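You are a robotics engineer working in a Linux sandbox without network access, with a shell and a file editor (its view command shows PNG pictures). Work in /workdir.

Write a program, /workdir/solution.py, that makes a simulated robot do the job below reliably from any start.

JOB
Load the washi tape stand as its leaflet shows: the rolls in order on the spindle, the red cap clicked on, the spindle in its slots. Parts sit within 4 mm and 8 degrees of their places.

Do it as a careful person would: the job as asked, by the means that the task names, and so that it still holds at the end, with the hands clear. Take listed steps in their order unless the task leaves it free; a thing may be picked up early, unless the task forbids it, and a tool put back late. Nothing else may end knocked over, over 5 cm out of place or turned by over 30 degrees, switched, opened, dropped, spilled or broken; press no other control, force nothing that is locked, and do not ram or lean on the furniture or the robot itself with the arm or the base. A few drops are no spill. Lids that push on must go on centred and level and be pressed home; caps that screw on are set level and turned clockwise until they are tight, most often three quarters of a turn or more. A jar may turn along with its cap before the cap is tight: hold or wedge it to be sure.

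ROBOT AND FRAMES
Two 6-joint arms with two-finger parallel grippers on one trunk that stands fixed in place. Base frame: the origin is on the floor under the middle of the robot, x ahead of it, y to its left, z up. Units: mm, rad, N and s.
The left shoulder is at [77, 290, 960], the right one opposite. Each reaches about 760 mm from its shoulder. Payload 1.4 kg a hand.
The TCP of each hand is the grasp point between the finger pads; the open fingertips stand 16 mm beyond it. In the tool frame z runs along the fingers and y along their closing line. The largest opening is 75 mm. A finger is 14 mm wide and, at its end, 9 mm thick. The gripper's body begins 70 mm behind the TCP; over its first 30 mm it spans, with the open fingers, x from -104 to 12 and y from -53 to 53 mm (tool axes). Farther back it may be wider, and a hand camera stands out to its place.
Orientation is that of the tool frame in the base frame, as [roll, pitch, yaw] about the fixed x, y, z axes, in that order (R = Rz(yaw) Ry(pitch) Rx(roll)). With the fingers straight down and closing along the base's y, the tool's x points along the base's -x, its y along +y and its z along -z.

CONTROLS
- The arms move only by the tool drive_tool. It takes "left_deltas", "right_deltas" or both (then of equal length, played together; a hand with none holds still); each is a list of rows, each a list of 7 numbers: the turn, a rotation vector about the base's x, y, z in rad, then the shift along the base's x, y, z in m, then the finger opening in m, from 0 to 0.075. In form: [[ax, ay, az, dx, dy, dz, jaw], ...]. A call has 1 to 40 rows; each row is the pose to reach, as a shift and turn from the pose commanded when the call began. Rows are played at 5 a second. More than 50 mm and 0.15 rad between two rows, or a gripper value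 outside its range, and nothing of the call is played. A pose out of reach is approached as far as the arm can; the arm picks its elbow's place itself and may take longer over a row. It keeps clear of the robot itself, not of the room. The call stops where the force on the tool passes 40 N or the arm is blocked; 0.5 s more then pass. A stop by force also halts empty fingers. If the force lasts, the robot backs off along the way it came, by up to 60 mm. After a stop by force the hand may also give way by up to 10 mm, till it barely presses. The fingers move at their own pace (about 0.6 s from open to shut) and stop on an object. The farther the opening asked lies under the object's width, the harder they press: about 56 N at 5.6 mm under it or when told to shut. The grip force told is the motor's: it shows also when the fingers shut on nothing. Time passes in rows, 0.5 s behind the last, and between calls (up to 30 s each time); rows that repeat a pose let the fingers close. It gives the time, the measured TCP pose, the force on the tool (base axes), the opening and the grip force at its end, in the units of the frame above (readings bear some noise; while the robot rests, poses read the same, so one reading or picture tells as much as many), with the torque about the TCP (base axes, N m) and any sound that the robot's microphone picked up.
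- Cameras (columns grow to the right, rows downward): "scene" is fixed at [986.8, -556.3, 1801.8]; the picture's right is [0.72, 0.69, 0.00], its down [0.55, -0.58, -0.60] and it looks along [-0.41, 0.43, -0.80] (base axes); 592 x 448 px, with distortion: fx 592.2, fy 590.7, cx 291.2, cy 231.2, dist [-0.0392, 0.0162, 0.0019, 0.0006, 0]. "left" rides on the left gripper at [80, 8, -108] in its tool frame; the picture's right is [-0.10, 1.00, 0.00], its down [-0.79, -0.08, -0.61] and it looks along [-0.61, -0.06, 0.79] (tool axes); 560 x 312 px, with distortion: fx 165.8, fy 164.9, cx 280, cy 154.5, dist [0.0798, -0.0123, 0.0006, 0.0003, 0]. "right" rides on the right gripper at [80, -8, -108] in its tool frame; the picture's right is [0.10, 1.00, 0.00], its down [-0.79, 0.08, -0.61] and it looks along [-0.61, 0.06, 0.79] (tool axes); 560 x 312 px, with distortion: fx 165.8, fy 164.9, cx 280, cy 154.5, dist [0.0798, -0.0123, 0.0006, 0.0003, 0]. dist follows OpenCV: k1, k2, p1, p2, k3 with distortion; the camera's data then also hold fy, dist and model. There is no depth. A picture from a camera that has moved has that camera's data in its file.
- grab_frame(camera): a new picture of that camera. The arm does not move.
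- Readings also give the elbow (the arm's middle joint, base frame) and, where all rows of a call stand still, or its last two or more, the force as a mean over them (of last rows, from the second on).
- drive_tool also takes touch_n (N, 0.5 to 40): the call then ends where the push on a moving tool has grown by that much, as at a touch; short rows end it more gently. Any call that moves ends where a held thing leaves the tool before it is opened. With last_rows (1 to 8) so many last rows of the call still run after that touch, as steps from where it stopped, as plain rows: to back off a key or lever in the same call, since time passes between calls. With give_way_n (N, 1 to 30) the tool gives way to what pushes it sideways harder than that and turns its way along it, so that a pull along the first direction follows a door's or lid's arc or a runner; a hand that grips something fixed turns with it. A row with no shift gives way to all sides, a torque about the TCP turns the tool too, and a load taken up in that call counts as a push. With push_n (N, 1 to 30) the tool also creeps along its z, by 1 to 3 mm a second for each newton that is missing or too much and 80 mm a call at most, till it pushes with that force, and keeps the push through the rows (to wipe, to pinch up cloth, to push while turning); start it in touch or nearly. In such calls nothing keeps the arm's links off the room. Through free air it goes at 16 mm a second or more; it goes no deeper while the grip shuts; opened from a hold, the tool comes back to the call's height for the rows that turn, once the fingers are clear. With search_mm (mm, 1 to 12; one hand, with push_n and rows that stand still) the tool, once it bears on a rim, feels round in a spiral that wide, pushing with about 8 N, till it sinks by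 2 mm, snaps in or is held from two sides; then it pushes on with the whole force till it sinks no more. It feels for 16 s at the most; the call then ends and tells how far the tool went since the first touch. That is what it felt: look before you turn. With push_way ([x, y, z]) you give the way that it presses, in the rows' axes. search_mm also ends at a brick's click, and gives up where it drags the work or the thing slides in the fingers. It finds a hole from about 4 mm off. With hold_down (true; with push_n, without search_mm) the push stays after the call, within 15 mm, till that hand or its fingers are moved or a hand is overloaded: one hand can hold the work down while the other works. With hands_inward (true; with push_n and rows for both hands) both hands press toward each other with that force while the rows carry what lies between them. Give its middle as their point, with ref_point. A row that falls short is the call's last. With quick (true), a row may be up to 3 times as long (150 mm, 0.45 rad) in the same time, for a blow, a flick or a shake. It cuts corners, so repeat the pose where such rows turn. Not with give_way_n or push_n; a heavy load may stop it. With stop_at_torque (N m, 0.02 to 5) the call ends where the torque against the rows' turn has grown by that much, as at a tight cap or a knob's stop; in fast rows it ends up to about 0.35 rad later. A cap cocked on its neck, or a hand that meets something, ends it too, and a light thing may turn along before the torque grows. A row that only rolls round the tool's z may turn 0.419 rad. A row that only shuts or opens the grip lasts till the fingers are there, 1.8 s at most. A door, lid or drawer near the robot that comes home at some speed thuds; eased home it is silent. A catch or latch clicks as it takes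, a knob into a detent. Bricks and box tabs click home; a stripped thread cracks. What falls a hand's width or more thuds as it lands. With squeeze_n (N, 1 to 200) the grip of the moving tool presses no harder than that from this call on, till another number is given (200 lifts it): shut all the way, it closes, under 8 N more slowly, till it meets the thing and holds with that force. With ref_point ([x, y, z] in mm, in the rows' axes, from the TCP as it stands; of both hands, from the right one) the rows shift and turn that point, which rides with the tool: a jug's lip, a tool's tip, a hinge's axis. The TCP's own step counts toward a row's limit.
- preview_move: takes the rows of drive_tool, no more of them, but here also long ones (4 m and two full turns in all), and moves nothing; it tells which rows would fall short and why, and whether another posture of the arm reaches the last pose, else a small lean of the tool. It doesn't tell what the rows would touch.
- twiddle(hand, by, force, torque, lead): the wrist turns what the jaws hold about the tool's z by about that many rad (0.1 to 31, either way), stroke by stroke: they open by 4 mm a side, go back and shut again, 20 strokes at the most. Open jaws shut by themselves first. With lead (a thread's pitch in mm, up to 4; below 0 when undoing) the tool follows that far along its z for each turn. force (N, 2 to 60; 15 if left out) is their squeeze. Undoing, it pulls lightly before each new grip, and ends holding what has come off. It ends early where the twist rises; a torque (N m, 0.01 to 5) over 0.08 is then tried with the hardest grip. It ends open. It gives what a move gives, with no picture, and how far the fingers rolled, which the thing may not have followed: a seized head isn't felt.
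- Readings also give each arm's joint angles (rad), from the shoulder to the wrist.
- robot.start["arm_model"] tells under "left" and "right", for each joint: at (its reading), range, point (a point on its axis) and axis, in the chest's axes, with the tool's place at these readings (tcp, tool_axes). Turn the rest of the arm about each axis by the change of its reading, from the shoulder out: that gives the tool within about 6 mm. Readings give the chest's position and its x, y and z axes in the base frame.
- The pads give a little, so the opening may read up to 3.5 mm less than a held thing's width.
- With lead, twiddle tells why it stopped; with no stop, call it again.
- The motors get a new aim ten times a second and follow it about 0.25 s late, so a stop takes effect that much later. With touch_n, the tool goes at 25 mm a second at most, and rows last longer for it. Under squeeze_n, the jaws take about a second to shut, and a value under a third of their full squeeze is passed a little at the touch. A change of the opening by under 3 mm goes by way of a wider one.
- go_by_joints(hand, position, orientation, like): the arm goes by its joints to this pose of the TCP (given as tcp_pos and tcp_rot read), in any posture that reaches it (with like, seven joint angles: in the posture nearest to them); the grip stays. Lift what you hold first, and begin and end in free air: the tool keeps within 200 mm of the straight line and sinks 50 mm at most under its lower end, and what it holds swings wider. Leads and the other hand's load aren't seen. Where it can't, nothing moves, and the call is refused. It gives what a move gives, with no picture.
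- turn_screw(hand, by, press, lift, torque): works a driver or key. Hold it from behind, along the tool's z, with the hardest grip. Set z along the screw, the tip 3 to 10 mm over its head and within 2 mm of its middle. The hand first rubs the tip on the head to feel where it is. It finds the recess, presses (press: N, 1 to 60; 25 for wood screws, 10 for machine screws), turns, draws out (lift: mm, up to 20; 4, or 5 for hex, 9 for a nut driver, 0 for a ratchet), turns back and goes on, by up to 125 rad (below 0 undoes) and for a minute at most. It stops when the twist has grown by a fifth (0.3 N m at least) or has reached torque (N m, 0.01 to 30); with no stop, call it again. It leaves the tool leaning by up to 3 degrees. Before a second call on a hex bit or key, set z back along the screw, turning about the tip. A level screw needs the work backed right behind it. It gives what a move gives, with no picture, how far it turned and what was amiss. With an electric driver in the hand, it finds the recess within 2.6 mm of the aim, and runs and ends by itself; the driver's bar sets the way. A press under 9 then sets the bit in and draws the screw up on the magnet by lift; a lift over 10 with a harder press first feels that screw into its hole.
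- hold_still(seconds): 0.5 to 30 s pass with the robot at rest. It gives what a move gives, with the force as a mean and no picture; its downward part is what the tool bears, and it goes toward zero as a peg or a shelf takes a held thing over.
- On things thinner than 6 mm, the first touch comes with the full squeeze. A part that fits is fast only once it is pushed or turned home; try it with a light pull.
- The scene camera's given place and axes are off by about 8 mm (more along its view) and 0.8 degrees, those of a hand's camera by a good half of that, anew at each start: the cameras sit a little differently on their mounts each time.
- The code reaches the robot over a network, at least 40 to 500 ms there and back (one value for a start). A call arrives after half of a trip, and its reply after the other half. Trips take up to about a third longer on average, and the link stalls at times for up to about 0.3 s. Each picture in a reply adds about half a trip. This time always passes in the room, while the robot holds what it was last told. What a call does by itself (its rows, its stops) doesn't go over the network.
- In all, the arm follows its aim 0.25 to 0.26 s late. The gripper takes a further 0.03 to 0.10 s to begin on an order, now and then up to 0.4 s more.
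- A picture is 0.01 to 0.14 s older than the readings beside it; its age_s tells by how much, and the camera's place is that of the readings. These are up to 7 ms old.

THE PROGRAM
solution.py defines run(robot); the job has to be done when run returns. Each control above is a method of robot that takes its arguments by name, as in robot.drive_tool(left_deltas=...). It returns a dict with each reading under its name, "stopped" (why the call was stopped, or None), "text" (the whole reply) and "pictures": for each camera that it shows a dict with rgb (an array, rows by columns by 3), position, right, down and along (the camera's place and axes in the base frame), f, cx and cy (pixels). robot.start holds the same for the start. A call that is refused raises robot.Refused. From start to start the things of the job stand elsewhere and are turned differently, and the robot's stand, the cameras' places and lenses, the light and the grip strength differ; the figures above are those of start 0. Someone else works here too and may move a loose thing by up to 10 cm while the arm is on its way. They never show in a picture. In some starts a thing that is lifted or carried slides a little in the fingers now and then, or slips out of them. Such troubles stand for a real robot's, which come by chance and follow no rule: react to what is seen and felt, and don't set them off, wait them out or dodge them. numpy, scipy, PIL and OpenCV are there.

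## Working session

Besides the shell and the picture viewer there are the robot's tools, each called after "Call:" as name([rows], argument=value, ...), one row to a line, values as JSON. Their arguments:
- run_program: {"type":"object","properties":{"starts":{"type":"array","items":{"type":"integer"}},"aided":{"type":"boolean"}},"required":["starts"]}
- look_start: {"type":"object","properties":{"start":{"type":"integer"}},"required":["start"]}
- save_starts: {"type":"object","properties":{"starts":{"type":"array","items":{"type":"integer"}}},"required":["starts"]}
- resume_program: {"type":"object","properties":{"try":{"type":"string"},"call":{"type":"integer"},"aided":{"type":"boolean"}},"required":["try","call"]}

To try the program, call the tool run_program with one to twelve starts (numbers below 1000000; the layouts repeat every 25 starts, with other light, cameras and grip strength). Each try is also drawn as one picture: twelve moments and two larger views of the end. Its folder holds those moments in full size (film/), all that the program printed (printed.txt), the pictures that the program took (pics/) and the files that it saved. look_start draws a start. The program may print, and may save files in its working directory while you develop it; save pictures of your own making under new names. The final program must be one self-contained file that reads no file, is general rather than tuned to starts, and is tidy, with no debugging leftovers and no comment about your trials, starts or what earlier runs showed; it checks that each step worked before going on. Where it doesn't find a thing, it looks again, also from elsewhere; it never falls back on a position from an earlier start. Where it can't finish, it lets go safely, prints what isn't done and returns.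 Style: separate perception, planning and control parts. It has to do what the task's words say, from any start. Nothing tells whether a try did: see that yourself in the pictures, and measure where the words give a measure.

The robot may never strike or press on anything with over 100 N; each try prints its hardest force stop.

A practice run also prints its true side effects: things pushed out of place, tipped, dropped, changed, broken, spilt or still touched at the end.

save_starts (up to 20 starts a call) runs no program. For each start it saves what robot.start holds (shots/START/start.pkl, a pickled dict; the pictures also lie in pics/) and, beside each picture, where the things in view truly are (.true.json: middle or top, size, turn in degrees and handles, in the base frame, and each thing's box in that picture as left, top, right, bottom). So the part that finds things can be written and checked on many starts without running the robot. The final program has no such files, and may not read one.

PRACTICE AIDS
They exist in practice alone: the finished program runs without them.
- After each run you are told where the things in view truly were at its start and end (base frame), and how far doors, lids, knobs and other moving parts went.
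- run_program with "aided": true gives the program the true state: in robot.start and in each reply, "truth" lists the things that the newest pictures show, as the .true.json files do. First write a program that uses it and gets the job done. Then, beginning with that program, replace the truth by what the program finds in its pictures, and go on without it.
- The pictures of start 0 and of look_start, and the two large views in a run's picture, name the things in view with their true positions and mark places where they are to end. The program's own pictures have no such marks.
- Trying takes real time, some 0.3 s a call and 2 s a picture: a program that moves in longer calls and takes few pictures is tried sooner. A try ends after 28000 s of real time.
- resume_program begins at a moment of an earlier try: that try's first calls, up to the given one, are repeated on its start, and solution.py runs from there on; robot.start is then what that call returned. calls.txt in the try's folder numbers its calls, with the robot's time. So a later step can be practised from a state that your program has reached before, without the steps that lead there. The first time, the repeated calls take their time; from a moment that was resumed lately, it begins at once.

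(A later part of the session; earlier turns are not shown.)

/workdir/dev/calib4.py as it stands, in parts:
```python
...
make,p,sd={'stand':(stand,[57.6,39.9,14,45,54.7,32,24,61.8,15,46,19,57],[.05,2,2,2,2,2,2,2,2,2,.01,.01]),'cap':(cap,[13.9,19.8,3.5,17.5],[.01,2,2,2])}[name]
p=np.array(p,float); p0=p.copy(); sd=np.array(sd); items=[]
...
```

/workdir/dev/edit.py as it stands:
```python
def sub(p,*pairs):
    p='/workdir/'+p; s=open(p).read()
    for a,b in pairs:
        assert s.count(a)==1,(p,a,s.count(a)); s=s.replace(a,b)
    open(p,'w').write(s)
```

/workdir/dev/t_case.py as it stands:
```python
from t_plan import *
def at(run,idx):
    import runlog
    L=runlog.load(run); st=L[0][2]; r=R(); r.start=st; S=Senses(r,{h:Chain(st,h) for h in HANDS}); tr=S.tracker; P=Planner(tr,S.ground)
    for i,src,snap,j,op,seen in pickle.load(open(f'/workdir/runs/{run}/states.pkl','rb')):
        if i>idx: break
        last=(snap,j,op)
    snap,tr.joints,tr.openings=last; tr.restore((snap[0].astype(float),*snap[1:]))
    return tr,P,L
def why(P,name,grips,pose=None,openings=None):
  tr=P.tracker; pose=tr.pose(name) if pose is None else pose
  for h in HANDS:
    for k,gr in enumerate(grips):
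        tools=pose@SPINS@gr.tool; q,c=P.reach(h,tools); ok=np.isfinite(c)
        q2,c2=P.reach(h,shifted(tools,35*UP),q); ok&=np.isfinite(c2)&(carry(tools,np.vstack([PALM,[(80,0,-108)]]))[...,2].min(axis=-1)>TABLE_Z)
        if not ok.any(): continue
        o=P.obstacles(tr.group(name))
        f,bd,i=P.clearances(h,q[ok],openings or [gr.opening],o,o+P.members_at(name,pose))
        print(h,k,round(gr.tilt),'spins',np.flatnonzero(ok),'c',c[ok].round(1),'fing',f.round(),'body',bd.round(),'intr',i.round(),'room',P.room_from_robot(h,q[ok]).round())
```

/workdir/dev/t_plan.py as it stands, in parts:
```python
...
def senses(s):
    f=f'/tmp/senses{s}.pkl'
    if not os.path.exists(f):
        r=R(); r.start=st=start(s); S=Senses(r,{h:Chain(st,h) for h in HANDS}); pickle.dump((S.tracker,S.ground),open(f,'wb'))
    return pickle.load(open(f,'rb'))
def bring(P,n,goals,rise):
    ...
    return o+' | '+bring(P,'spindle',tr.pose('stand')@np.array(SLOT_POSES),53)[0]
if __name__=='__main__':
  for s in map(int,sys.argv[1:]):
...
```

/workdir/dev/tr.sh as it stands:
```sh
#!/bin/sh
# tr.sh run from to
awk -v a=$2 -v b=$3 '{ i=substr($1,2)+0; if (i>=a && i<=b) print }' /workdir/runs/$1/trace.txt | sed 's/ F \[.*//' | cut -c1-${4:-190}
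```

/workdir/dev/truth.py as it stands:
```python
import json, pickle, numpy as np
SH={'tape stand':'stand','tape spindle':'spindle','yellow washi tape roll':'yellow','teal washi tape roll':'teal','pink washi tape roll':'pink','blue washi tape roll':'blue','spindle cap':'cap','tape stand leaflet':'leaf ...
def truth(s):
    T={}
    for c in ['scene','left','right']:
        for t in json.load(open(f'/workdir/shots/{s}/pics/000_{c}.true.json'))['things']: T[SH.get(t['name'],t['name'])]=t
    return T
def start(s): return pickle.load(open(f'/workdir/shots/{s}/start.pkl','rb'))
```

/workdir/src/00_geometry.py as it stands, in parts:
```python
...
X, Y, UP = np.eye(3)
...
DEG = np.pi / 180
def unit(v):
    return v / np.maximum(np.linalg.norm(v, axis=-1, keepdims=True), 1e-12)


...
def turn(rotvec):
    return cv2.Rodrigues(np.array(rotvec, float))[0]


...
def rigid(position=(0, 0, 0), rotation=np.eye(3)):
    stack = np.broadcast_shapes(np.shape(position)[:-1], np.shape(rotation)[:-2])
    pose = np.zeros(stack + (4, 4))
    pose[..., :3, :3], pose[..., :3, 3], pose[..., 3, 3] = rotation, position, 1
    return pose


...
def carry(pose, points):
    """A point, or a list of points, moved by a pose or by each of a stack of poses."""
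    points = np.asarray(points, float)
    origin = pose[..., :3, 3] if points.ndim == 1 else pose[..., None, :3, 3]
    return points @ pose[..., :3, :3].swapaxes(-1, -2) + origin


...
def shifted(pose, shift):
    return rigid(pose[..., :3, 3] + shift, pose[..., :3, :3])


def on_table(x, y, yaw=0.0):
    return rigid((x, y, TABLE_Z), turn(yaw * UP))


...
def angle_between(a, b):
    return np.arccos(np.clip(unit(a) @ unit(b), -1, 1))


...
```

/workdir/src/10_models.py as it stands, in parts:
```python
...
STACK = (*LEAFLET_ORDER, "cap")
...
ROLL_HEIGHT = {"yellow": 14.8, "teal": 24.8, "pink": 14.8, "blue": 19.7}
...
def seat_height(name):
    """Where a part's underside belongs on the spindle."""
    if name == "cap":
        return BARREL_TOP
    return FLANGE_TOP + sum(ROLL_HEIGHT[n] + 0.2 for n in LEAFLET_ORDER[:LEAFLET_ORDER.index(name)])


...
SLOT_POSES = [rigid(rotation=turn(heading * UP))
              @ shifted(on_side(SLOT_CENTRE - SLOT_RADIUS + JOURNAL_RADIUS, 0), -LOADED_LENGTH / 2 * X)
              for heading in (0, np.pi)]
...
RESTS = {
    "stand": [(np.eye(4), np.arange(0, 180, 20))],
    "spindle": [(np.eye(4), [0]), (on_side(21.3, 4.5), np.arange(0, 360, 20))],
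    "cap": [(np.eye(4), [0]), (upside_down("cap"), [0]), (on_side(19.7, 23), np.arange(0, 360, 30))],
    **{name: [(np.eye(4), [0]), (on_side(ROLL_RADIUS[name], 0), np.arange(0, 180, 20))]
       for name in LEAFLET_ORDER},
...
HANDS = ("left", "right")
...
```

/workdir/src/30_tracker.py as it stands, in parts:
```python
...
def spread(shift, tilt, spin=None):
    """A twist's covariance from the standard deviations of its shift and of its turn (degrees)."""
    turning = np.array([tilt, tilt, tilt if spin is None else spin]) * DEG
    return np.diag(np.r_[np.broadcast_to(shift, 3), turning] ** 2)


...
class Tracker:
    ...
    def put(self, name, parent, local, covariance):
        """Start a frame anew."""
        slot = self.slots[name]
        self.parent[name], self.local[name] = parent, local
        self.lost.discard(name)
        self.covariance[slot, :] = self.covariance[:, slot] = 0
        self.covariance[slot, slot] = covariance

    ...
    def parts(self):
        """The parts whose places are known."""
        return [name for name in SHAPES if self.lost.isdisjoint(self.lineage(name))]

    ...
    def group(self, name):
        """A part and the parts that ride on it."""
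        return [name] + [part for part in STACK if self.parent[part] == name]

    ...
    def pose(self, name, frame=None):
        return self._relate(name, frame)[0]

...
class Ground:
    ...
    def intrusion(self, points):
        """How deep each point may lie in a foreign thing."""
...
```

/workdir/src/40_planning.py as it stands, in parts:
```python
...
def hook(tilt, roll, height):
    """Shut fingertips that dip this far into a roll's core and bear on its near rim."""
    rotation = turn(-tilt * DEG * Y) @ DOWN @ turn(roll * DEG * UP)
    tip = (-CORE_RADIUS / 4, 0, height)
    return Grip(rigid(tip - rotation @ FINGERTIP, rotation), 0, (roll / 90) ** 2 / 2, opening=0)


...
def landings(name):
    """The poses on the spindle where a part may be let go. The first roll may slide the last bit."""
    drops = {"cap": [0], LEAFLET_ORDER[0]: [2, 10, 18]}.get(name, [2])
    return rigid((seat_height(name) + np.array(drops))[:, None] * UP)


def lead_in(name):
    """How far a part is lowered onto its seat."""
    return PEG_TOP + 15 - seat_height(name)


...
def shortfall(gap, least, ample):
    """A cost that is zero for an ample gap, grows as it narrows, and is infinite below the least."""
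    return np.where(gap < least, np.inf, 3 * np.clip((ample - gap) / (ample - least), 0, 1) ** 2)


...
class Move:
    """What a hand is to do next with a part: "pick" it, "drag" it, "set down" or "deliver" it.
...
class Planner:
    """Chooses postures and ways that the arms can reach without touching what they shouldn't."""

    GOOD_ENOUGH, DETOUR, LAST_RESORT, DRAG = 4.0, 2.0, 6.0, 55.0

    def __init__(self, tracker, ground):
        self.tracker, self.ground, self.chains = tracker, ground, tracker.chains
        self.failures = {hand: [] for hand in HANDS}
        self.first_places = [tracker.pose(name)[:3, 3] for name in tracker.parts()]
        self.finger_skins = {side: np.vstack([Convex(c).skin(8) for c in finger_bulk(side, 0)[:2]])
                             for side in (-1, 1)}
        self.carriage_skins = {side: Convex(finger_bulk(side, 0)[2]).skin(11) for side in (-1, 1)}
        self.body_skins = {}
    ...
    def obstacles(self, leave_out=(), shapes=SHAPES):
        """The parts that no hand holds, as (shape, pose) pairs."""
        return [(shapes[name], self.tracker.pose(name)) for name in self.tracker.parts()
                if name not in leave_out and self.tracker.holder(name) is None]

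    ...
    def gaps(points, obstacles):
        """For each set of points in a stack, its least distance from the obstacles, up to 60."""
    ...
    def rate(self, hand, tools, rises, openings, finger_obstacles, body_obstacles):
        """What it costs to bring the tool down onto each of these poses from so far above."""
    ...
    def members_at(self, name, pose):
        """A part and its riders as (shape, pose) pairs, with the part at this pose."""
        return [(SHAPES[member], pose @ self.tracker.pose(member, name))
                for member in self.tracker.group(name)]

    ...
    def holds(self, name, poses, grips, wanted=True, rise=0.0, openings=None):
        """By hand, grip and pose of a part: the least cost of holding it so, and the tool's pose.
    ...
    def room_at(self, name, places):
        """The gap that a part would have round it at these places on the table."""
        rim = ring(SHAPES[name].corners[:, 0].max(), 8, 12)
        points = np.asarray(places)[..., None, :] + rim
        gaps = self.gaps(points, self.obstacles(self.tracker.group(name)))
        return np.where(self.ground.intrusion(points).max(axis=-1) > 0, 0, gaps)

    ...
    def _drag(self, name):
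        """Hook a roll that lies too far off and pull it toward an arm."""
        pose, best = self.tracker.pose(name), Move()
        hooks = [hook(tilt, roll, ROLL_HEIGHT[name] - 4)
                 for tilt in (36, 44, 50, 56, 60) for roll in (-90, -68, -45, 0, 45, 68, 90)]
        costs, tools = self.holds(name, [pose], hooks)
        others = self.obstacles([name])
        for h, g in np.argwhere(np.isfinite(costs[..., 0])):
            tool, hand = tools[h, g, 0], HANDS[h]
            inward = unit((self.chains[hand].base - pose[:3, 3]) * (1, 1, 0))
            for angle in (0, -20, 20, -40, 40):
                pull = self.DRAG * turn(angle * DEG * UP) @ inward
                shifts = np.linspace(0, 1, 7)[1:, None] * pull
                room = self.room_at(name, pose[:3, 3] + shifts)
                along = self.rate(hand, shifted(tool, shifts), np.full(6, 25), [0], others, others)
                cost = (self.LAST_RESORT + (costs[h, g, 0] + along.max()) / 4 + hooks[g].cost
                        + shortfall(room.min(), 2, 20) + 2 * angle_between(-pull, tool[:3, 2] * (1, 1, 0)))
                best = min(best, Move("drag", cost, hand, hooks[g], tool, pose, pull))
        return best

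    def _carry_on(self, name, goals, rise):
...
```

```bash
cd /workdir/dev && cat > t1.py <<'E'
from t_case import *
tr,P,L=at('024_start10',36)
for n in tr.parts(): print(n,tr.pose(n)[:3,3].round())
name='yellow'; pose=tr.pose(name)
hooks = [hook(tilt, roll, ROLL_HEIGHT[name] - 4) for tilt in (36, 44, 50, 56, 60) for roll in (-90, -68, -45, 0, 45, 68, 90)]
costs,tools=P.holds(name,[pose],hooks)
print(costs[...,0].reshape(2,5,7).round(1))
others=P.obstacles([name])
for h,g in np.argwhere(np.isfinite(costs[...,0])):
    tool,hand=tools[h,g,0],HANDS[h]
    inward = unit((P.chains[hand].base - pose[:3, 3]) * (1, 1, 0))
    for angle in (0,-20,20,-40,40,-60,60):
        pull = 55 * turn(angle * DEG * UP) @ inward
        shifts = np.linspace(0, 1, 7)[1:, None] * pull
        print(hand,g,angle,P.room_at(name,pose[:3,3]+shifts).round(),P.rate(hand, shifted(tool, shifts), np.full(6, 25), [0], others, others).round(1))
E
OMP_NUM_THREADS=1 python3 t1.py; cat lib.py; ./tr.sh 024_start10 0 60 150
```

```text
stand [553. 158. 730.]
spindle [590. -17. 730.]
cap [520. 276. 730.]
yellow [746.  54. 730.]
teal [534.  23. 730.]
pink [550. -83. 730.]
blue [385. 171. 730.]
[[[ inf  inf  inf  inf  inf  inf  inf]
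  [ inf  inf  inf  inf  inf  inf  inf]
  [ 2.5  inf  inf  inf  inf  inf  1.4]
  [ 3.4  2.1  3.   inf  1.4  2.   1.5]
  [11.   inf  inf  inf  1.9  inf  inf]]

 [[ inf  inf  inf  inf  inf  inf  inf]
  [ inf  inf  inf  inf  inf  inf  inf]
  [ inf  inf  inf  inf  inf  inf  inf]
  [ inf  inf  inf  inf  inf  inf  inf]
  [ inf  inf  inf  inf  inf  inf  inf]]]
left 14 0 [60. 60. 60. 60. 60. 60.] [inf inf inf inf inf inf]
left 14 -20 [60. 60. 60. 60. 60. 60.] [inf inf inf inf inf inf]
left 14 20 [60. 60. 60. 60. 60. 60.] [inf inf inf inf inf inf]
left 14 -40 [60. 60. 60. 60. 60. 60.] [inf inf inf inf inf inf]
left 14 40 [60. 60. 60. 60. 60. 60.] [inf inf inf inf inf inf]
left 14 -60 [60. 60. 60. 60. 60. 60.] [3.6 inf inf inf inf inf]
left 14 60 [60. 60. 60. 60. 60. 60.] [inf inf inf inf inf inf]
left 20 0 [60. 60. 60. 60. 60. 60.] [1.  0.9 2.9 inf inf inf]
left 20 -20 [60. 60. 60. 60. 60. 60.] [0.8 1.  3.1 inf inf inf]
left 20 20 [60. 60. 60. 60. 60. 60.] [1.5 1.9 2.4 inf inf inf]
left 20 -40 [60. 60. 60. 60. 60. 60.] [0.8 0.8 1.4 3.5 inf inf]
left 20 40 [60. 60. 60. 60. 60. 60.] [2.1 3.6 inf inf inf inf]
left 20 -60 [60. 60. 60. 60. 60. 60.] [0.9 0.8 0.8 4.  5.8 inf]
left 20 60 [60. 60. 60. 60. 60. 60.] [2.8 inf inf inf inf inf]
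left 21 0 [60. 60. 60. 60. 60. 60.] [inf inf inf inf inf inf]
left 21 -20 [60. 60. 60. 60. 60. 60.] [inf inf inf inf inf inf]
left 21 20 [60. 60. 60. 60. 60. 60.] [inf inf inf inf inf inf]
left 21 -40 [60. 60. 60. 60. 60. 60.] [inf inf inf inf inf inf]
left 21 40 [60. 60. 60. 60. 60. 60.] [inf inf inf inf inf inf]
left 21 -60 [60. 60. 60. 60. 60. 60.] [inf inf inf inf inf inf]
left 21 60 [60. 60. 60. 60. 60. 60.] [inf inf inf inf inf inf]
left 22 0 [60. 60. 60. 60. 60. 60.] [1.6 1.7 3.3 inf inf inf]
left 22 -20 [60. 60. 60. 60. 60. 60.] [1.6 3.2 5.4 inf inf inf]
left 22 20 [60. 60. 60. 60. 60. 60.] [1.6 1.7 2.3 inf inf inf]
left 22 -40 [60. 60. 60. 60. 60. 60.] [3.3 4.1 6.5 inf inf inf]
left 22 40 [60. 60. 60. 60. 60. 60.] [1.6 1.7 2.1 2.7 inf inf]
left 22 -60 [60. 60. 60. 60. 60. 60.] [ 4.1  5.1  7.5 11.8 11.8  inf]
left 22 60 [60. 60. 60. 60. 60. 60.] [2.5 inf inf inf inf 2.1]
left 23 0 [60. 60. 60. 60. 60. 60.] [ 3. inf inf inf inf inf]
left 23 -20 [60. 60. 60. 60. 60. 60.] [2.3 inf inf inf inf inf]
left 23 20 [60. 60. 60. 60. 60. 60.] [3.4 inf inf inf inf inf]
left 23 -40 [60. 60. 60. 60. 60. 60.] [1.7 2.  2.8 inf inf inf]
left 23 40 [60. 60. 60. 60. 60. 60.] [3.4 inf inf inf inf inf]
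left 23 -60 [60. 60. 60. 60. 60. 60.] [1.8 1.6 1.5 2.4 4.  inf]
left 23 60 [60. 60. 60. 60. 60. 60.] [3.1 inf inf inf inf inf]
left 25 0 [60. 60. 60. 60. 60. 60.] [1.9 2.7 inf inf inf inf]
left 25 -20 [60. 60. 60. 60. 60. 60.] [1.6 1.5 2.1 3.4 inf inf]
left 25 20 [60. 60. 60. 60. 60. 60.] [1.5 3.1 inf inf inf inf]
left 25 -40 [60. 60. 60. 60. 60. 60.] [1.1 2.5 2.7 5.2 inf inf]
left 25 40 [60. 60. 60. 60. 60. 60.] [ 2. inf inf inf inf inf]
left 25 -60 [60. 60. 60. 60. 60. 60.] [ 1.   2.5  4.8  7.4 11.7  inf]
left 25 60 [60. 60. 60. 60. 60. 60.] [2.1 3.  inf inf inf inf]
left 26 0 [60. 60. 60. 60. 60. 60.] [2.3 3.  3.5 inf inf inf]
left 26 -20 [60. 60. 60. 60. 60. 60.] [1.6 1.6 3.2 inf inf inf]
left 26 20 [60. 60. 60. 60. 60. 60.] [3.4 inf inf inf inf inf]
left 26 -40 [60. 60. 60. 60. 60. 60.] [1.6 3.3 5.1 inf inf inf]
left 26 40 [60. 60. 60. 60. 60. 60.] [inf inf inf inf inf inf]
left 26 -60 [60. 60. 60. 60. 60. 60.] [3.3 5.  6.1 7.3 9.3 inf]
left 26 60 [60. 60. 60. 60. 60. 60.] [inf inf inf inf inf inf]
left 27 0 [60. 60. 60. 60. 60. 60.] [1.5 2.5 inf inf inf inf]
left 27 -20 [60. 60. 60. 60. 60. 60.] [1.5 2.5 inf inf inf inf]
left 27 20 [60. 60. 60. 60. 60. 60.] [1.5 3.  3.4 inf inf inf]
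left 27 -40 [60. 60. 60. 60. 60. 60.] [1.5 2.5 inf inf inf inf]
left 27 40 [60. 60. 60. 60. 60. 60.] [2.1 inf inf inf inf inf]
left 27 -60 [60. 60. 60. 60. 60. 60.] [1.5 2.3 6.  inf inf inf]
left 27 60 [60. 60. 60. 60. 60. 60.] [2.7 inf inf inf inf inf]
left 28 0 [60. 60. 60. 60. 60. 60.] [10.4  9.5  inf  inf  inf  inf]
left 28 -20 [60. 60. 60. 60. 60. 60.] [10.5 12.6  inf  inf  inf  inf]
left 28 20 [60. 60. 60. 60. 60. 60.] [10.1  8.3  inf  inf  inf  inf]
left 28 -40 [60. 60. 60. 60. 60. 60.] [12.4 12.8 14.7  inf  inf  inf]
left 28 40 [60. 60. 60. 60. 60. 60.] [9.6 inf inf inf inf inf]
left 28 -60 [60. 60. 60. 60. 60. 60.] [12.5 14.5 16.5 17.8  inf  inf]
left 28 60 [60. 60. 60. 60. 60. 60.] [8.  7.3 inf inf inf inf]
left 32 0 [60. 60. 60. 60. 60. 60.] [ 3. inf inf inf inf inf]
left 32 -20 [60. 60. 60. 60. 60. 60.] [2.2 3.5 inf inf inf inf]
left 32 20 [60. 60. 60. 60. 60. 60.] [2.4 inf inf inf inf inf]
left 32 -40 [60. 60. 60. 60. 60. 60.] [1.7 5.1 4.5 7.1 inf inf]
left 32 40 [60. 60. 60. 60. 60. 60.] [2.5 inf inf inf inf inf]
left 32 -60 [60. 60. 60. 60. 60. 60.] [1.8 4.5 7.1 9.3 inf inf]
left 32 60 [60. 60. 60. 60. 60. 60.] [2.7 inf inf inf inf inf]
import os
os.environ['OMP_NUM_THREADS']=os.environ['OPENBLAS_NUM_THREADS']='1'
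import glob,pickle,sys,time
for _f in sorted(glob.glob('/workdir/src/*.py')): exec(compile(open(_f).read(),_f,'exec'))
from truth import truth,start,SH
np.set_printoptions(suppress=True,linewidth=170,precision=2)
[0] SURVEY st(551, 152, 760) sp(439, 54, 783) ca(519, 270, 738) ye(643, 50, 737) te(530, 17, 742) pi(546, -88, 737) bl(383, 166, 739) lost 
[0] PLAN yellow pick 2.1 left 35 [643.  51. 730.] [643.  51. 730.] 
[1]   travel right 2 [ 237. -315. 1017.] miss [-3.2 -0.4  1.8] [-0.1 -0.  -0.5]
[2]   travel left 2 [415.  92. 875.] miss [-4.2  2.8 -3. ] [0.4 0.8 0.3]
[3]   glide miss [-2.1  1.5 -0.6] [ 0.4  0.6 -0.1]
[4]   glide miss [0.1 0.4 0.5] [-0.1 -0.1  0.2]
[5]   glide miss [ 0.6  0.7 -4. ] [ 0.1  0.3 -0. ]
[6]   jaw 75 74.9
[6] FAULT knock
[6] SETBACK injected knock
[10]   look scene st91 sp1!0.8 ca98 ye92 te97 pi94
[10]   look left  st71 sp1!1.0 ye95 te95 pi98
[10]   look right st74 ye60 te47 pi67 bl93
[10]   find spindle  False [442.  55. 730.]
[10]   find spindle tumbled True [446.  48. 751.]
[10] SURVEY st(554, 153, 760) sp(473, 1, 747)/94 ca(522, 271, 738) ye(645, 51, 737) te(533, 17, 742) pi(549, -88, 737) bl(386, 167, 739) lost 
[10] PLAN spindle pick 3.0 right 78 [446.  48. 751.] [446.  48. 751.] 
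[11]   travel left 2 [ 238.  315. 1016.] miss [-1.9  0.1  1.2] [ 0.1 -0.2  0.2]
[12]   travel right 2 [501. -44. 813.] miss [ 0.3 -0.6  0.2] [-0.1 -0.4  0.3]
[13]   look right st78 sp96 ye96 te93 pi97
[14]   settle miss [-0.7 -0.1 -0.7] [ 0.   0.3 -0. ]
[15]   look right st74 sp95 ye97 te93 pi98
[16]   glide miss [-0.2 -0.7  0.8] [0.  0.1 0.1]
[17]   look right sp96 ye97 te97 pi97
[18]   jaw 0 12.3
[19]   glide miss [-3.3 -1.  -5.8] [-0.3  0.8  0.1]
[20]   look right st92 sp97 ye97 te96 pi94 | spindle-stand [ -83.1 -153.1    4.3] tilt 94 grip 78 [101.  -0.  33.] TRUE [ -85. -152.    5.] tilt 95/0
[20] PLAN spindle deliver 0.0 right 78 [446.  48. 769.] [595. -19. 730.] 
[22]   travel right 4 [583. -26. 862.] miss [-2.4 -0.9 -8. ] [-0.6  1.6 -0.1]
[23]   look right st60 sp84 ye90 | spindle-stand [  31.2 -175.8   43.8] tilt 2 grip 78 [103.  -0.  34.] TRUE [  28. -177.   43.] tilt 2/0
[24]   glide miss [-0.2  0.1  0.6] [-0.2  0.   0.1]
[25]   jaw 25 25.3
[26]   glide miss [-0.6 -0.  -3.5] [-0.1  0.2  0.2]
[27]   look right st57 sp92 ye98
[27] PLAN yellow pick 4.8 left 41 [648.  54. 730.] [648.  54. 730.] 
[28]   travel right 3 [ 237. -314. 1013.] miss [-3.  1. -2.] [-0.1  0.1  0.1]
[29]   travel left 2 [644.  62. 791.] miss [-0.4  3.5  1.6] [0.3 0.2 0.4]
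[30]   look left  sp82 ye0!1.0 te90 pi97
[30]   find yellow  True [748.  53. 730.]
[30] SETBACK the yellow moved
[32]   glide miss [ -9.4   4.1 -23.1] [0.9 2.7 0.1]
[35]   look scene st78 sp96 ye87 te96 pi95 bl98
[35]   look left  sp90 ye97 te98 pi98
[35]   look right sp81 ca0!0.2 ye58 te0!0.1 pi70 bl73
[35] SURVEY st(552, 158, 760) sp(590, -16, 783) ca(519, 276, 738) ye(746, 54, 737) te(533, 22, 742) pi(550, -83, 737) bl(384, 170, 739) lost 
[35] PLAN yellow pick inf left 5 [746.  54. 730.] [746.  54. 730.] 
[35] SETBACK no way found to take the yellow to its place
[37]   glide miss [-10.6   3.7 -20.7] [0.9 2.6 0.1]
[40]   look scene st73 sp96 ye90 te97 pi91 bl98
[40]   look left  sp90 ye96 te98 pi98
[40]   look right sp85 ca0!0.2 ye64 te0!0.1 pi70 bl73
[40] SURVEY st(552, 158, 760) sp(590, -16, 783) ca(519, 276, 738) ye(746, 54, 737) te(533, 22, 742) pi(550, -82, 737) bl(384, 170, 739) lost 
[41]   travel left 2 [ 239.  312. 1016.] miss [-1.6 -2.5  0.5] [-0.   0.  -0.1]
[44]   look scene st91 sp95 ca98 ye90 te96 pi94 bl98
[44]   look left  st66 sp79 ca69 ye59 te71 pi67 bl79
[44]   look right sp85 ca0!0.2 ye64 te0!0.1 pi70 bl73
[44] SURVEY st(553, 158, 760) sp(590, -16, 783) ca(520, 276, 738) ye(746, 53, 737) te(533, 22, 742) pi(550, -83, 737) bl(384, 170, 739) lost 
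[44] PLAN yellow pick inf left 5 [747.  54. 730.] [747.  54. 730.] 
[44] SETBACK no way found to take the yellow to its place
[48]   look scene st92 sp95 ca98 ye91 te96 pi95 bl98
[48]   look left  st59 sp70 ca64 ye57 te73 pi70 bl78
[48]   look right sp86 ca32!0.3 ye58 te0!0.1 pi72 bl80
[48] SURVEY st(553, 157, 760) sp(590, -16, 783) ca(520, 276, 738) ye(746, 53, 737) te(533, 22, 742) pi(550, -83, 737) bl(384, 170, 739) lost 
[49]   travel right 2 [ 239. -314. 1012.] miss [-1.   0.7 -3. ] [-0.   0.8 -0.1]
[52]   look scene st90 sp95 ca98 ye88 te96 pi95 bl98
[52]   look left  st65 sp70 ca64 ye55 te70 pi71 bl84
[52]   look right sp83 ye61 te0!0.1 pi71 bl83
[52] SURVEY st(553, 157, 760) sp(590, -16, 783) ca(520, 276, 738) ye(746, 53, 737) te(533, 22, 742) pi(550, -83, 737) bl(384, 170, 739) lost 
[52] PLAN yellow pick inf left 5 [747.  54. 730.] [747.  54. 730.] 
[52] SETBACK no way found to take the yellow to its place
```

```bash
cd /workdir/runs && for d in 01[89]_* 02*_*; do awk -v d=$d '/PLAN/ {plan=$0} /find .* True/ {f=$0} /SETBACK the .* moved/ {print d, plan, "=>", f}' $d/trace.txt 2>/dev/null | sed 's/  */ /g' | cut -c1-170; done; cat ../dev/wrap.py | head -120
```

```text
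018_start9 [50] PLAN teal pick 0.0 right 20 [ 577. -241. 730.] => [58] find teal True [ 626. -221. 730.]
019_start10 [95] PLAN blue pick 0.1 left 12 [384. 170. 730.] => [98] find blue True [384. 247. 730.]
019_start14 [102] PLAN cap pick 0.8 left 28 [386. 168. 730.] => [107] find cap True [426. 223. 730.]
021_start62 [102] PLAN cap pick 0.1 right 12 [ 439. -133. 730.] => [105] find cap True [ 496. -154. 730.]
021_start66 [48] PLAN pink pick 0.6 left 12 [499. 115. 730.] => [51] find pink True [483. 39. 730.]
021_start67 [0] PLAN yellow pick 0.3 right 28 [363. 15. 730.] => [3] find yellow True [363. 80. 730.]
021_start72 [52] PLAN pink pick 1.1 left 35 [414. 239. 730.] => [55] find pink True [406. 299. 730.]
022_start45 [0] PLAN yellow pick 0.3 right 28 [ 519. -240. 730.] [ 519. -240. 730.] => [3] find yellow True [ 449. -179. 730.]
022_start49 [0] PLAN yellow pick 0.3 right 28 [393. -29. 730.] [393. -29. 730.] => [3] find yellow True [397. 37. 730.]
022_start59 [57] PLAN pink pick 0.5 left 20 [551. 116. 730.] [551. 116. 730.] => [60] find pink True [487. 150. 730.]
022_start70 [119] PLAN cap pick 0.1 left 20 [554. 100. 730.] [554. 100. 730.] => [127] find cap True [494. 145. 730.]
023_start7 [0] PLAN yellow pick 0.4 left 28 [ 375. -152. 730.] [ 375. -152. 730.] => [3] find yellow True [ 380. -207. 730.]
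023_start8 [72] PLAN blue pick 0.6 left 12 [445. 127. 730.] [445. 127. 730.] => [75] find blue True [439. 182. 730.]
023_start8 [183] PLAN spindle deliver 0.4 right -41 [559. 85. 835.] [560. 87. 775.] => [191] find stand True [528. 53. 730.]
024_start10 [27] PLAN yellow pick 4.8 left 41 [648. 54. 730.] [648. 54. 730.] => [30] find yellow True [748. 53. 730.]
024_start2 [196] PLAN cap pick 5.7 left 105 [527. -74. 751.] [527. -74. 751.] => [200] find cap True [519. -24. 730.]
024_start3 [50] PLAN pink pick 0.6 left 12 [311. 103. 730.] [311. 103. 730.] => [52] find pink True [382. 65. 730.]


# ---- DEV WRAPPER (not part of the final program)
import pickle as _pk, time as _tm, traceback as _tb
np.set_printoptions(suppress=True, linewidth=200, precision=1)
_SH={'tape stand':'stand','tape spindle':'spindle','yellow washi tape roll':'yellow','teal washi tape roll':'teal','pink washi tape roll':'pink','blue washi tape roll':'blue','spindle cap':'cap'}
_LOG=[]; _TR=[]; _G={}
def _t(*a): _TR.append(f"[{len(_LOG)-1}] "+' '.join(str(x) for x in a))
def _pack(o):
    o=dict(o); o['pictures']={c:{**p,'rgb':cv2.imencode('.png',np.asarray(p['rgb']))[1]} for c,p in (o.get('pictures') or {}).items()}; return o
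class _Robot:
    def __init__(s,r): s.r=r; s.start=r.start; s.Refused=r.Refused; _LOG.append(('start',{},_pack(r.start)))
    def __getattr__(s,n):
        def f(**k):
            o=getattr(s.r,n)(**k); _LOG.append((n,k,_pack(o))); _G['last']=o
            if 'left_force' in o: _G['arm']=o
            odd={a:b for a,b in o.items() if not(a.startswith(('left_','right_','chest','left joints','right joints')) or a in('t','text','pictures','truth','stopped','taken','stops so far') or a.startswith('stopped in'))}
            if odd or o.get('stopped'): _t('   ODD',n,o.get('stopped'),odd)
            return o
        return f
def _wrap(cls,name,before=None,after=None):
    if not hasattr(cls,name): return
    f=getattr(cls,name)
    def g(self,*a,**k):
        if before: before(self,*a,**k)
        r=f(self,*a,**k)
        if after: after(self,r,*a,**k)
        return r
    setattr(cls,name,g)
def _miss(arm,tool):
    now=arm.tool(); return f"miss {now[:3,3]-tool[:3,3]} {np.degrees(rotvec_of(now[:3,:3]@tool[:3,:3].T))} F {_G['arm'].get(arm.hand+'_force')}"
_ST=[]
def _follow(v,r):
    _ST.append((max(j for j in range(len(_LOG)) if v.source in _LOG[j][2]['pictures']),v.source,v.tracker.snapshot(),dict(v.tracker.joints),dict(v.tracker.openings),set(v.seen)))
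    tr=v.tracker; s=' '.join(f"{n[:2]}{m.quality*100:.0f}"+('' if n in v.seen else f'!{m.in_view:.1f}') for n,m in v.matches.items() if m.in_view>.05)
    if not s: return
    T={_SH[t['name']]:t for t in _G.get('last',{}).get('truth',[]) or [] if t['name'] in _SH}
    held=[n for n in tr.parts() if tr.parent[n] in HANDS]
    for n in held:
        b='stand' if n=='spindle' else 'spindle'
        if b not in tr.parts(): continue
        mid=lambda k: carry(tr.pose(k),[0,0,SHAPES[k].middle[2]])
        s+=f" | {n}-{b} {mid(n)-mid(b)} tilt {np.degrees(angle_between(tr.pose(n)[:3,2],UP)):.0f} grip {Grip(tr.pose(tr.holder(n),n),0).tilt:.0f} {tr.pose(n,tr.holder(n))[:3,3].round()}"
        if n in T and b in T: s+=f" TRUE {np.array(T[n]['centre'])-T[b]['centre']} tilt {T[n].get('tilt')}/{T[b].get('tilt')}"
    _t('  look',v.camera[:5],s)
def _state(se,r,*a):
    tr=se.tracker; _t('SURVEY',' '.join(f"{n[:2]}{tuple(int(x) for x in carry(tr.pose(n),SHAPES[n].middle))}"+('' if tr.is_upright(n) else f'/{np.degrees(angle_between(tr.pose(n)[:3,2],UP)):.0f}') for n in tr.parts() if tr.parent[n] is None),'lost',tr.lost or '')
_wrap(View,'follow_all',after=_follow)
_wrap(View,'_retry',after=lambda v,r,f,*a,**k:_t('  retry',f,sorted(v.seen)))
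_wrap(Senses,'survey',after=_state)
_wrap(Senses,'_find',after=lambda se,r,n,v,tumbled:len(_LOG)>1 and _t('  find',n,'tumbled' if tumbled else '',r,se.tracker.pose(n)[:3,3].round()))
_wrap(Arm,'settle',after=lambda a,r,tool,*x,**k:_t('  settle',_miss(a,tool)))
_wrap(Arm,'glide',after=lambda a,r,tool,*x,**k:_t('  glide',_miss(a,tool)))
_wrap(Arm,'press',after=lambda a,r,tool,f,*x,**k:_t('  press',f,_miss(a,tool),a.sounds))
_wrap(Arm,'travel',after=lambda a,r,c:_t('  travel',a.hand,len(c),a.tool()[:3,3].round(),_miss(a,a.chain.tool(c[-1]))))
_wrap(Arm,'set_jaw',after=lambda a,r,o:_t('  jaw',round(o),a.opening))
_wrap(Planner,'next_move',after=lambda p,m,n,*a,**k:_t('PLAN',n,m.action,f'{m.cost:.1f}',m.hand,m.grip and round(m.grip.tilt),p.tracker.pose(n)[:3,3].round(),'' if m.part is None else m.part[:3,3].round(),'' if m.pull is None else (m.pull.round(),Grip(m.grip.tool,0).tool[2,:3].round(2))))
_wrap(Setback,'__init__',after=lambda s,r,*a:_t('SETBACK',*a))
_real_run=run
def run(robot):
    t0=_tm.time(); c0=_tm.process_time()
    try: _real_run(_Robot(robot))
    except Exception as e:
        _t(_tb.format_exc()); print('EXC',repr(e),_tb.format_exc()[-300:])
    finally:
        print('calls',len(_LOG),'pics',sum(n=='grab_frame' for n,_,_ in _LOG),'real %.0f cpu %.0f'%(_tm.time()-t0,_tm.process_time()-c0),'t',max(o.get('t',0) for _,_,o in _LOG))
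        open('trace.txt','w').write('\n'.join(_TR)+'\n'); _pk.dump(_LOG,open('log.pkl','wb')); _pk.dump([(a,b,(c[0].astype('f4'),*c[1:]),*d) for a,b,c,*d in _ST],open('states.pkl','wb'))
```

```bash
cd /workdir && cp -r src src_bak5 && python3 - <<'E'
import sys; sys.path.insert(0,'dev')
from edit import sub
sub('src/40_planning.py',
('''            for angle in (0, -20, 20, -40, 40):
                pull = self.DRAG * turn(angle * DEG * UP) @ inward
                shifts = np.linspace(0, 1, 7)[1:, None] * pull
                room = self.room_at(name, pose[:3, 3] + shifts)
                along = self.rate(hand, shifted(tool, shifts), np.full(6, 25), [0], others, others)
                cost = (self.LAST_RESORT + (costs[h, g, 0] + along.max()) / 4 + hooks[g].cost
                        + shortfall(room.min(), 2, 20) + 2 * angle_between(-pull, tool[:3, 2] * (1, 1, 0)))
                best = min(best, Move("drag", cost, hand, hooks[g], tool, pose, pull))
''','''            for angle in (0, -20, 20, -40, 40):
                way = turn(angle * DEG * UP) @ inward
                pulls = self.DRAGS[:, None] * way
                along = (self.rate(hand, shifted(tool, pulls), np.full(len(pulls), 25), [0], others, others) / 4
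                         + shortfall(self.room_at(name, pose[:3, 3] + pulls), 2, 20))
                along = np.maximum.accumulate(along) + shortfall(self.DRAGS, 25, 70)
                cost = (self.LAST_RESORT + costs[h, g, 0] / 4 + along.min() + hooks[g].cost
                        + 2 * angle_between(-way, tool[:3, 2] * (1, 1, 0)))
                best = min(best, Move("drag", cost, hand, hooks[g], tool, pose, pulls[along.argmin()]))
'''),
('''    GOOD_ENOUGH, DETOUR, LAST_RESORT, DRAG = 4.0, 2.0, 6.0, 55.0
''','''    GOOD_ENOUGH, DETOUR, LAST_RESORT = 4.0, 2.0, 6.0
    DRAGS = np.arange(9.0, 55, 9)
'''))
E
cd dev && cat > t1.py <<'E'
from t_case import *
tr,P,L=at('024_start10',36)
n='yellow'
print(bring(P,n,tr.pose('spindle')@landings(n),lead_in(n)), tr.pose(n)[:3,3])
E
OMP_NUM_THREADS=1 python3 t1.py
cat > t_moved.py <<'E'
from t_plan import *
# random person moves: is there a plan?
rng=np.random.default_rng(int(sys.argv[1])); N=int(sys.argv[2])
for it in range(N):
    s=int(rng.integers(25)); k=int(rng.integers(5)); name=STACK[k]
    tr,g=senses(s); P=Planner(tr,g)
    for n in STACK[:k]: tr.put(n,'spindle',rigid(seat_height(n)*UP),spread(1,1))
    p0=tr.pose(name)[:3,3]
    for _ in range(50):
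        a=rng.uniform(0,2*np.pi); d=rng.uniform(45,100); p=p0+d*np.array([np.cos(a),np.sin(a),0])
        if P.room_at(name,p)>12 and p[0]>285: break
    else: continue
    tr.put(name,None,rigid(p),spread(1,1)); t0=time.time()
    o,ok=bring(P,name,tr.pose('spindle')@landings(name),lead_in(name))
    print('OK ' if ok else 'BAD',s,name,p[:2].round(),'room %.0f'%P.room_at(name,p),o,'%.0fs'%(time.time()-t0),flush=True)
E
(OMP_NUM_THREADS=1 timeout 540 python3 t_moved.py 1 400 > /tmp/m1.txt &  OMP_NUM_THREADS=1 timeout 540 python3 t_moved.py 2 400 > /tmp/m2.txt; wait); cat /tmp/m?.txt | wc -l; cat /tmp/m?.txt | grep -E "BAD|DRAG|SET" 
```

```text
('9.4/DRAG/ FAIL', False) [718.68  77.2  730.  ]
355
OK  20 teal [ 743. -111.] room 60 7.5/DRAG/r46 5s
OK  24 cap [670. -21.] room 60 3.4r50/SET DOWN/r20 18s
OK  6 yellow [731.  61.] room 60 7.4/DRAG/l46 6s
OK  11 yellow [761.  38.] room 60 8.8/DRAG/l53 2s
OK  6 yellow [701.  88.] room 60 6.7/DRAG/l35 9s
OK  4 cap [469. 206.] room 49 2.0l12/SET DOWN/r12 17s
OK  24 cap [ 676. -131.] room 60 2.8r41/SET DOWN/r20 17s
OK  4 cap [464. 198.] room 40 2.0l12/SET DOWN/r12 17s
OK  20 teal [ 696. -104.] room 23 7.4/DRAG/r35 5s
OK  19 pink [698.  13.] room 60 6.9/DRAG/r46 11s
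OK  4 cap [516. 226.] room 60 2.1l20/SET DOWN/r12 16s
OK  21 blue [710. -32.] room 60 8.8/DRAG/r41 7s
OK  23 yellow [630.  50.] room 33 6.5/DRAG/l41 16s
OK  4 yellow [661.  76.] room 60 7.2/DRAG/r50 14s
OK  12 yellow [704. -34.] room 60 7.7/DRAG/r41 12s
OK  15 yellow [ 621. -124.] room 60 2.7r28/SET DOWN/l28 17s
OK  4 cap [502. 209.] room 60 2.0l12/SET DOWN/r12 15s
```

```bash
cd /workdir/dev && cat > t_drop.py <<'E'
from t_plan import *
# random drops: is there a plan?
def case(seed):
    rng=np.random.default_rng(seed)
    s=int(rng.integers(25)); k=int(rng.integers(6)); name=(*STACK,'spindle')[k]
    tr,g=senses(s); P=Planner(tr,g)
    for n in STACK[:k]: tr.put(n,'spindle',rigid(seat_height(n)*UP),spread(1,1))
    p0=tr.pose(name)[:3,3]; p1=tr.pose('stand' if name=='spindle' else 'spindle')[:3,3]
    rests=RESTS[name]; ri=int(rng.integers(len(rests))) if name!='spindle' else 1
    for _ in range(200):
        p=p0+(p1-p0)*rng.uniform(0,1)+np.r_[rng.normal(0,45,2),0]
        pose=on_table(*p[:2],rng.uniform(0,2*np.pi))@rests[ri][0]
        pts=np.vstack([carry(at,P.part_skins[m]) for m,(sh,at) in zip(tr.group(name),P.members_at(name,pose))])
        gap=P.gaps(pts,P.obstacles(tr.group(name)))
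        if gap>1 and p[0]>290 and g.intrusion(pts).max()==0: break
    else: return None
    tr.put(name,None,pose,spread(1,1))
    return s,name,ri,gap,tr,P
def goals(tr,name): return (tr.pose('stand')@np.array(SLOT_POSES),53) if name=='spindle' else (tr.pose('spindle')@landings(name),lead_in(name))
if __name__=='__main__':
  for seed in range(int(sys.argv[1]),int(sys.argv[2])):
    c=case(seed)
    if c is None: continue
    s,name,ri,gap,tr,P=c; p=tr.pose(name)[:2,3]; t0=time.time()
    o,ok=bring(P,name,*goals(tr,name))
    print('OK ' if ok else 'BAD',seed,'L',s,name,'rest',ri,p.round(),'gap %.0f'%gap,o,'%.0fs'%(time.time()-t0),flush=True)
E
(OMP_NUM_THREADS=1 timeout 560 python3 t_drop.py 0 1000 > /tmp/d1.txt &  OMP_NUM_THREADS=1 timeout 560 python3 t_drop.py 1000 2000 > /tmp/d2.txt; wait); cat /tmp/d?.txt | awk '{k=($5=="cap"||$5=="spindle"?$5:"roll")" "$7; n[k]++; if($1=="BAD")b[k]++} END{for(k in n)print k,n[k],b[k]+0}'; cat /tmp/d?.txt | grep -E "BAD" 
```

```text
spindle 1 35 4
roll 0 44 0
roll 1 58 5
cap 0 7 1
cap 1 11 0
cap 2 8 0
BAD 0 L 21 blue rest 1 [644. -26.] gap 17  FAIL 0s
BAD 16 L 13 blue rest 1 [581.  -5.] gap 21  FAIL 1s
BAD 40 L 14 cap rest 0 [645. 264.] gap 16  FAIL 1s
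BAD 65 L 4 yellow rest 1 [704.  62.] gap 60  FAIL 0s
BAD 66 L 23 spindle rest 1 [590.  35.] gap 60  FAIL 0s
BAD 1023 L 6 pink rest 1 [567.  75.] gap 1  FAIL 1s
BAD 1034 L 15 spindle rest 1 [662.  79.] gap 60  FAIL 0s
BAD 1044 L 6 yellow rest 1 [603.  70.] gap 34  FAIL 1s
BAD 1079 L 2 spindle rest 1 [512. 220.] gap 60  FAIL 0s
BAD 1080 L 15 spindle rest 1 [515. 113.] gap 13  FAIL 1s
```

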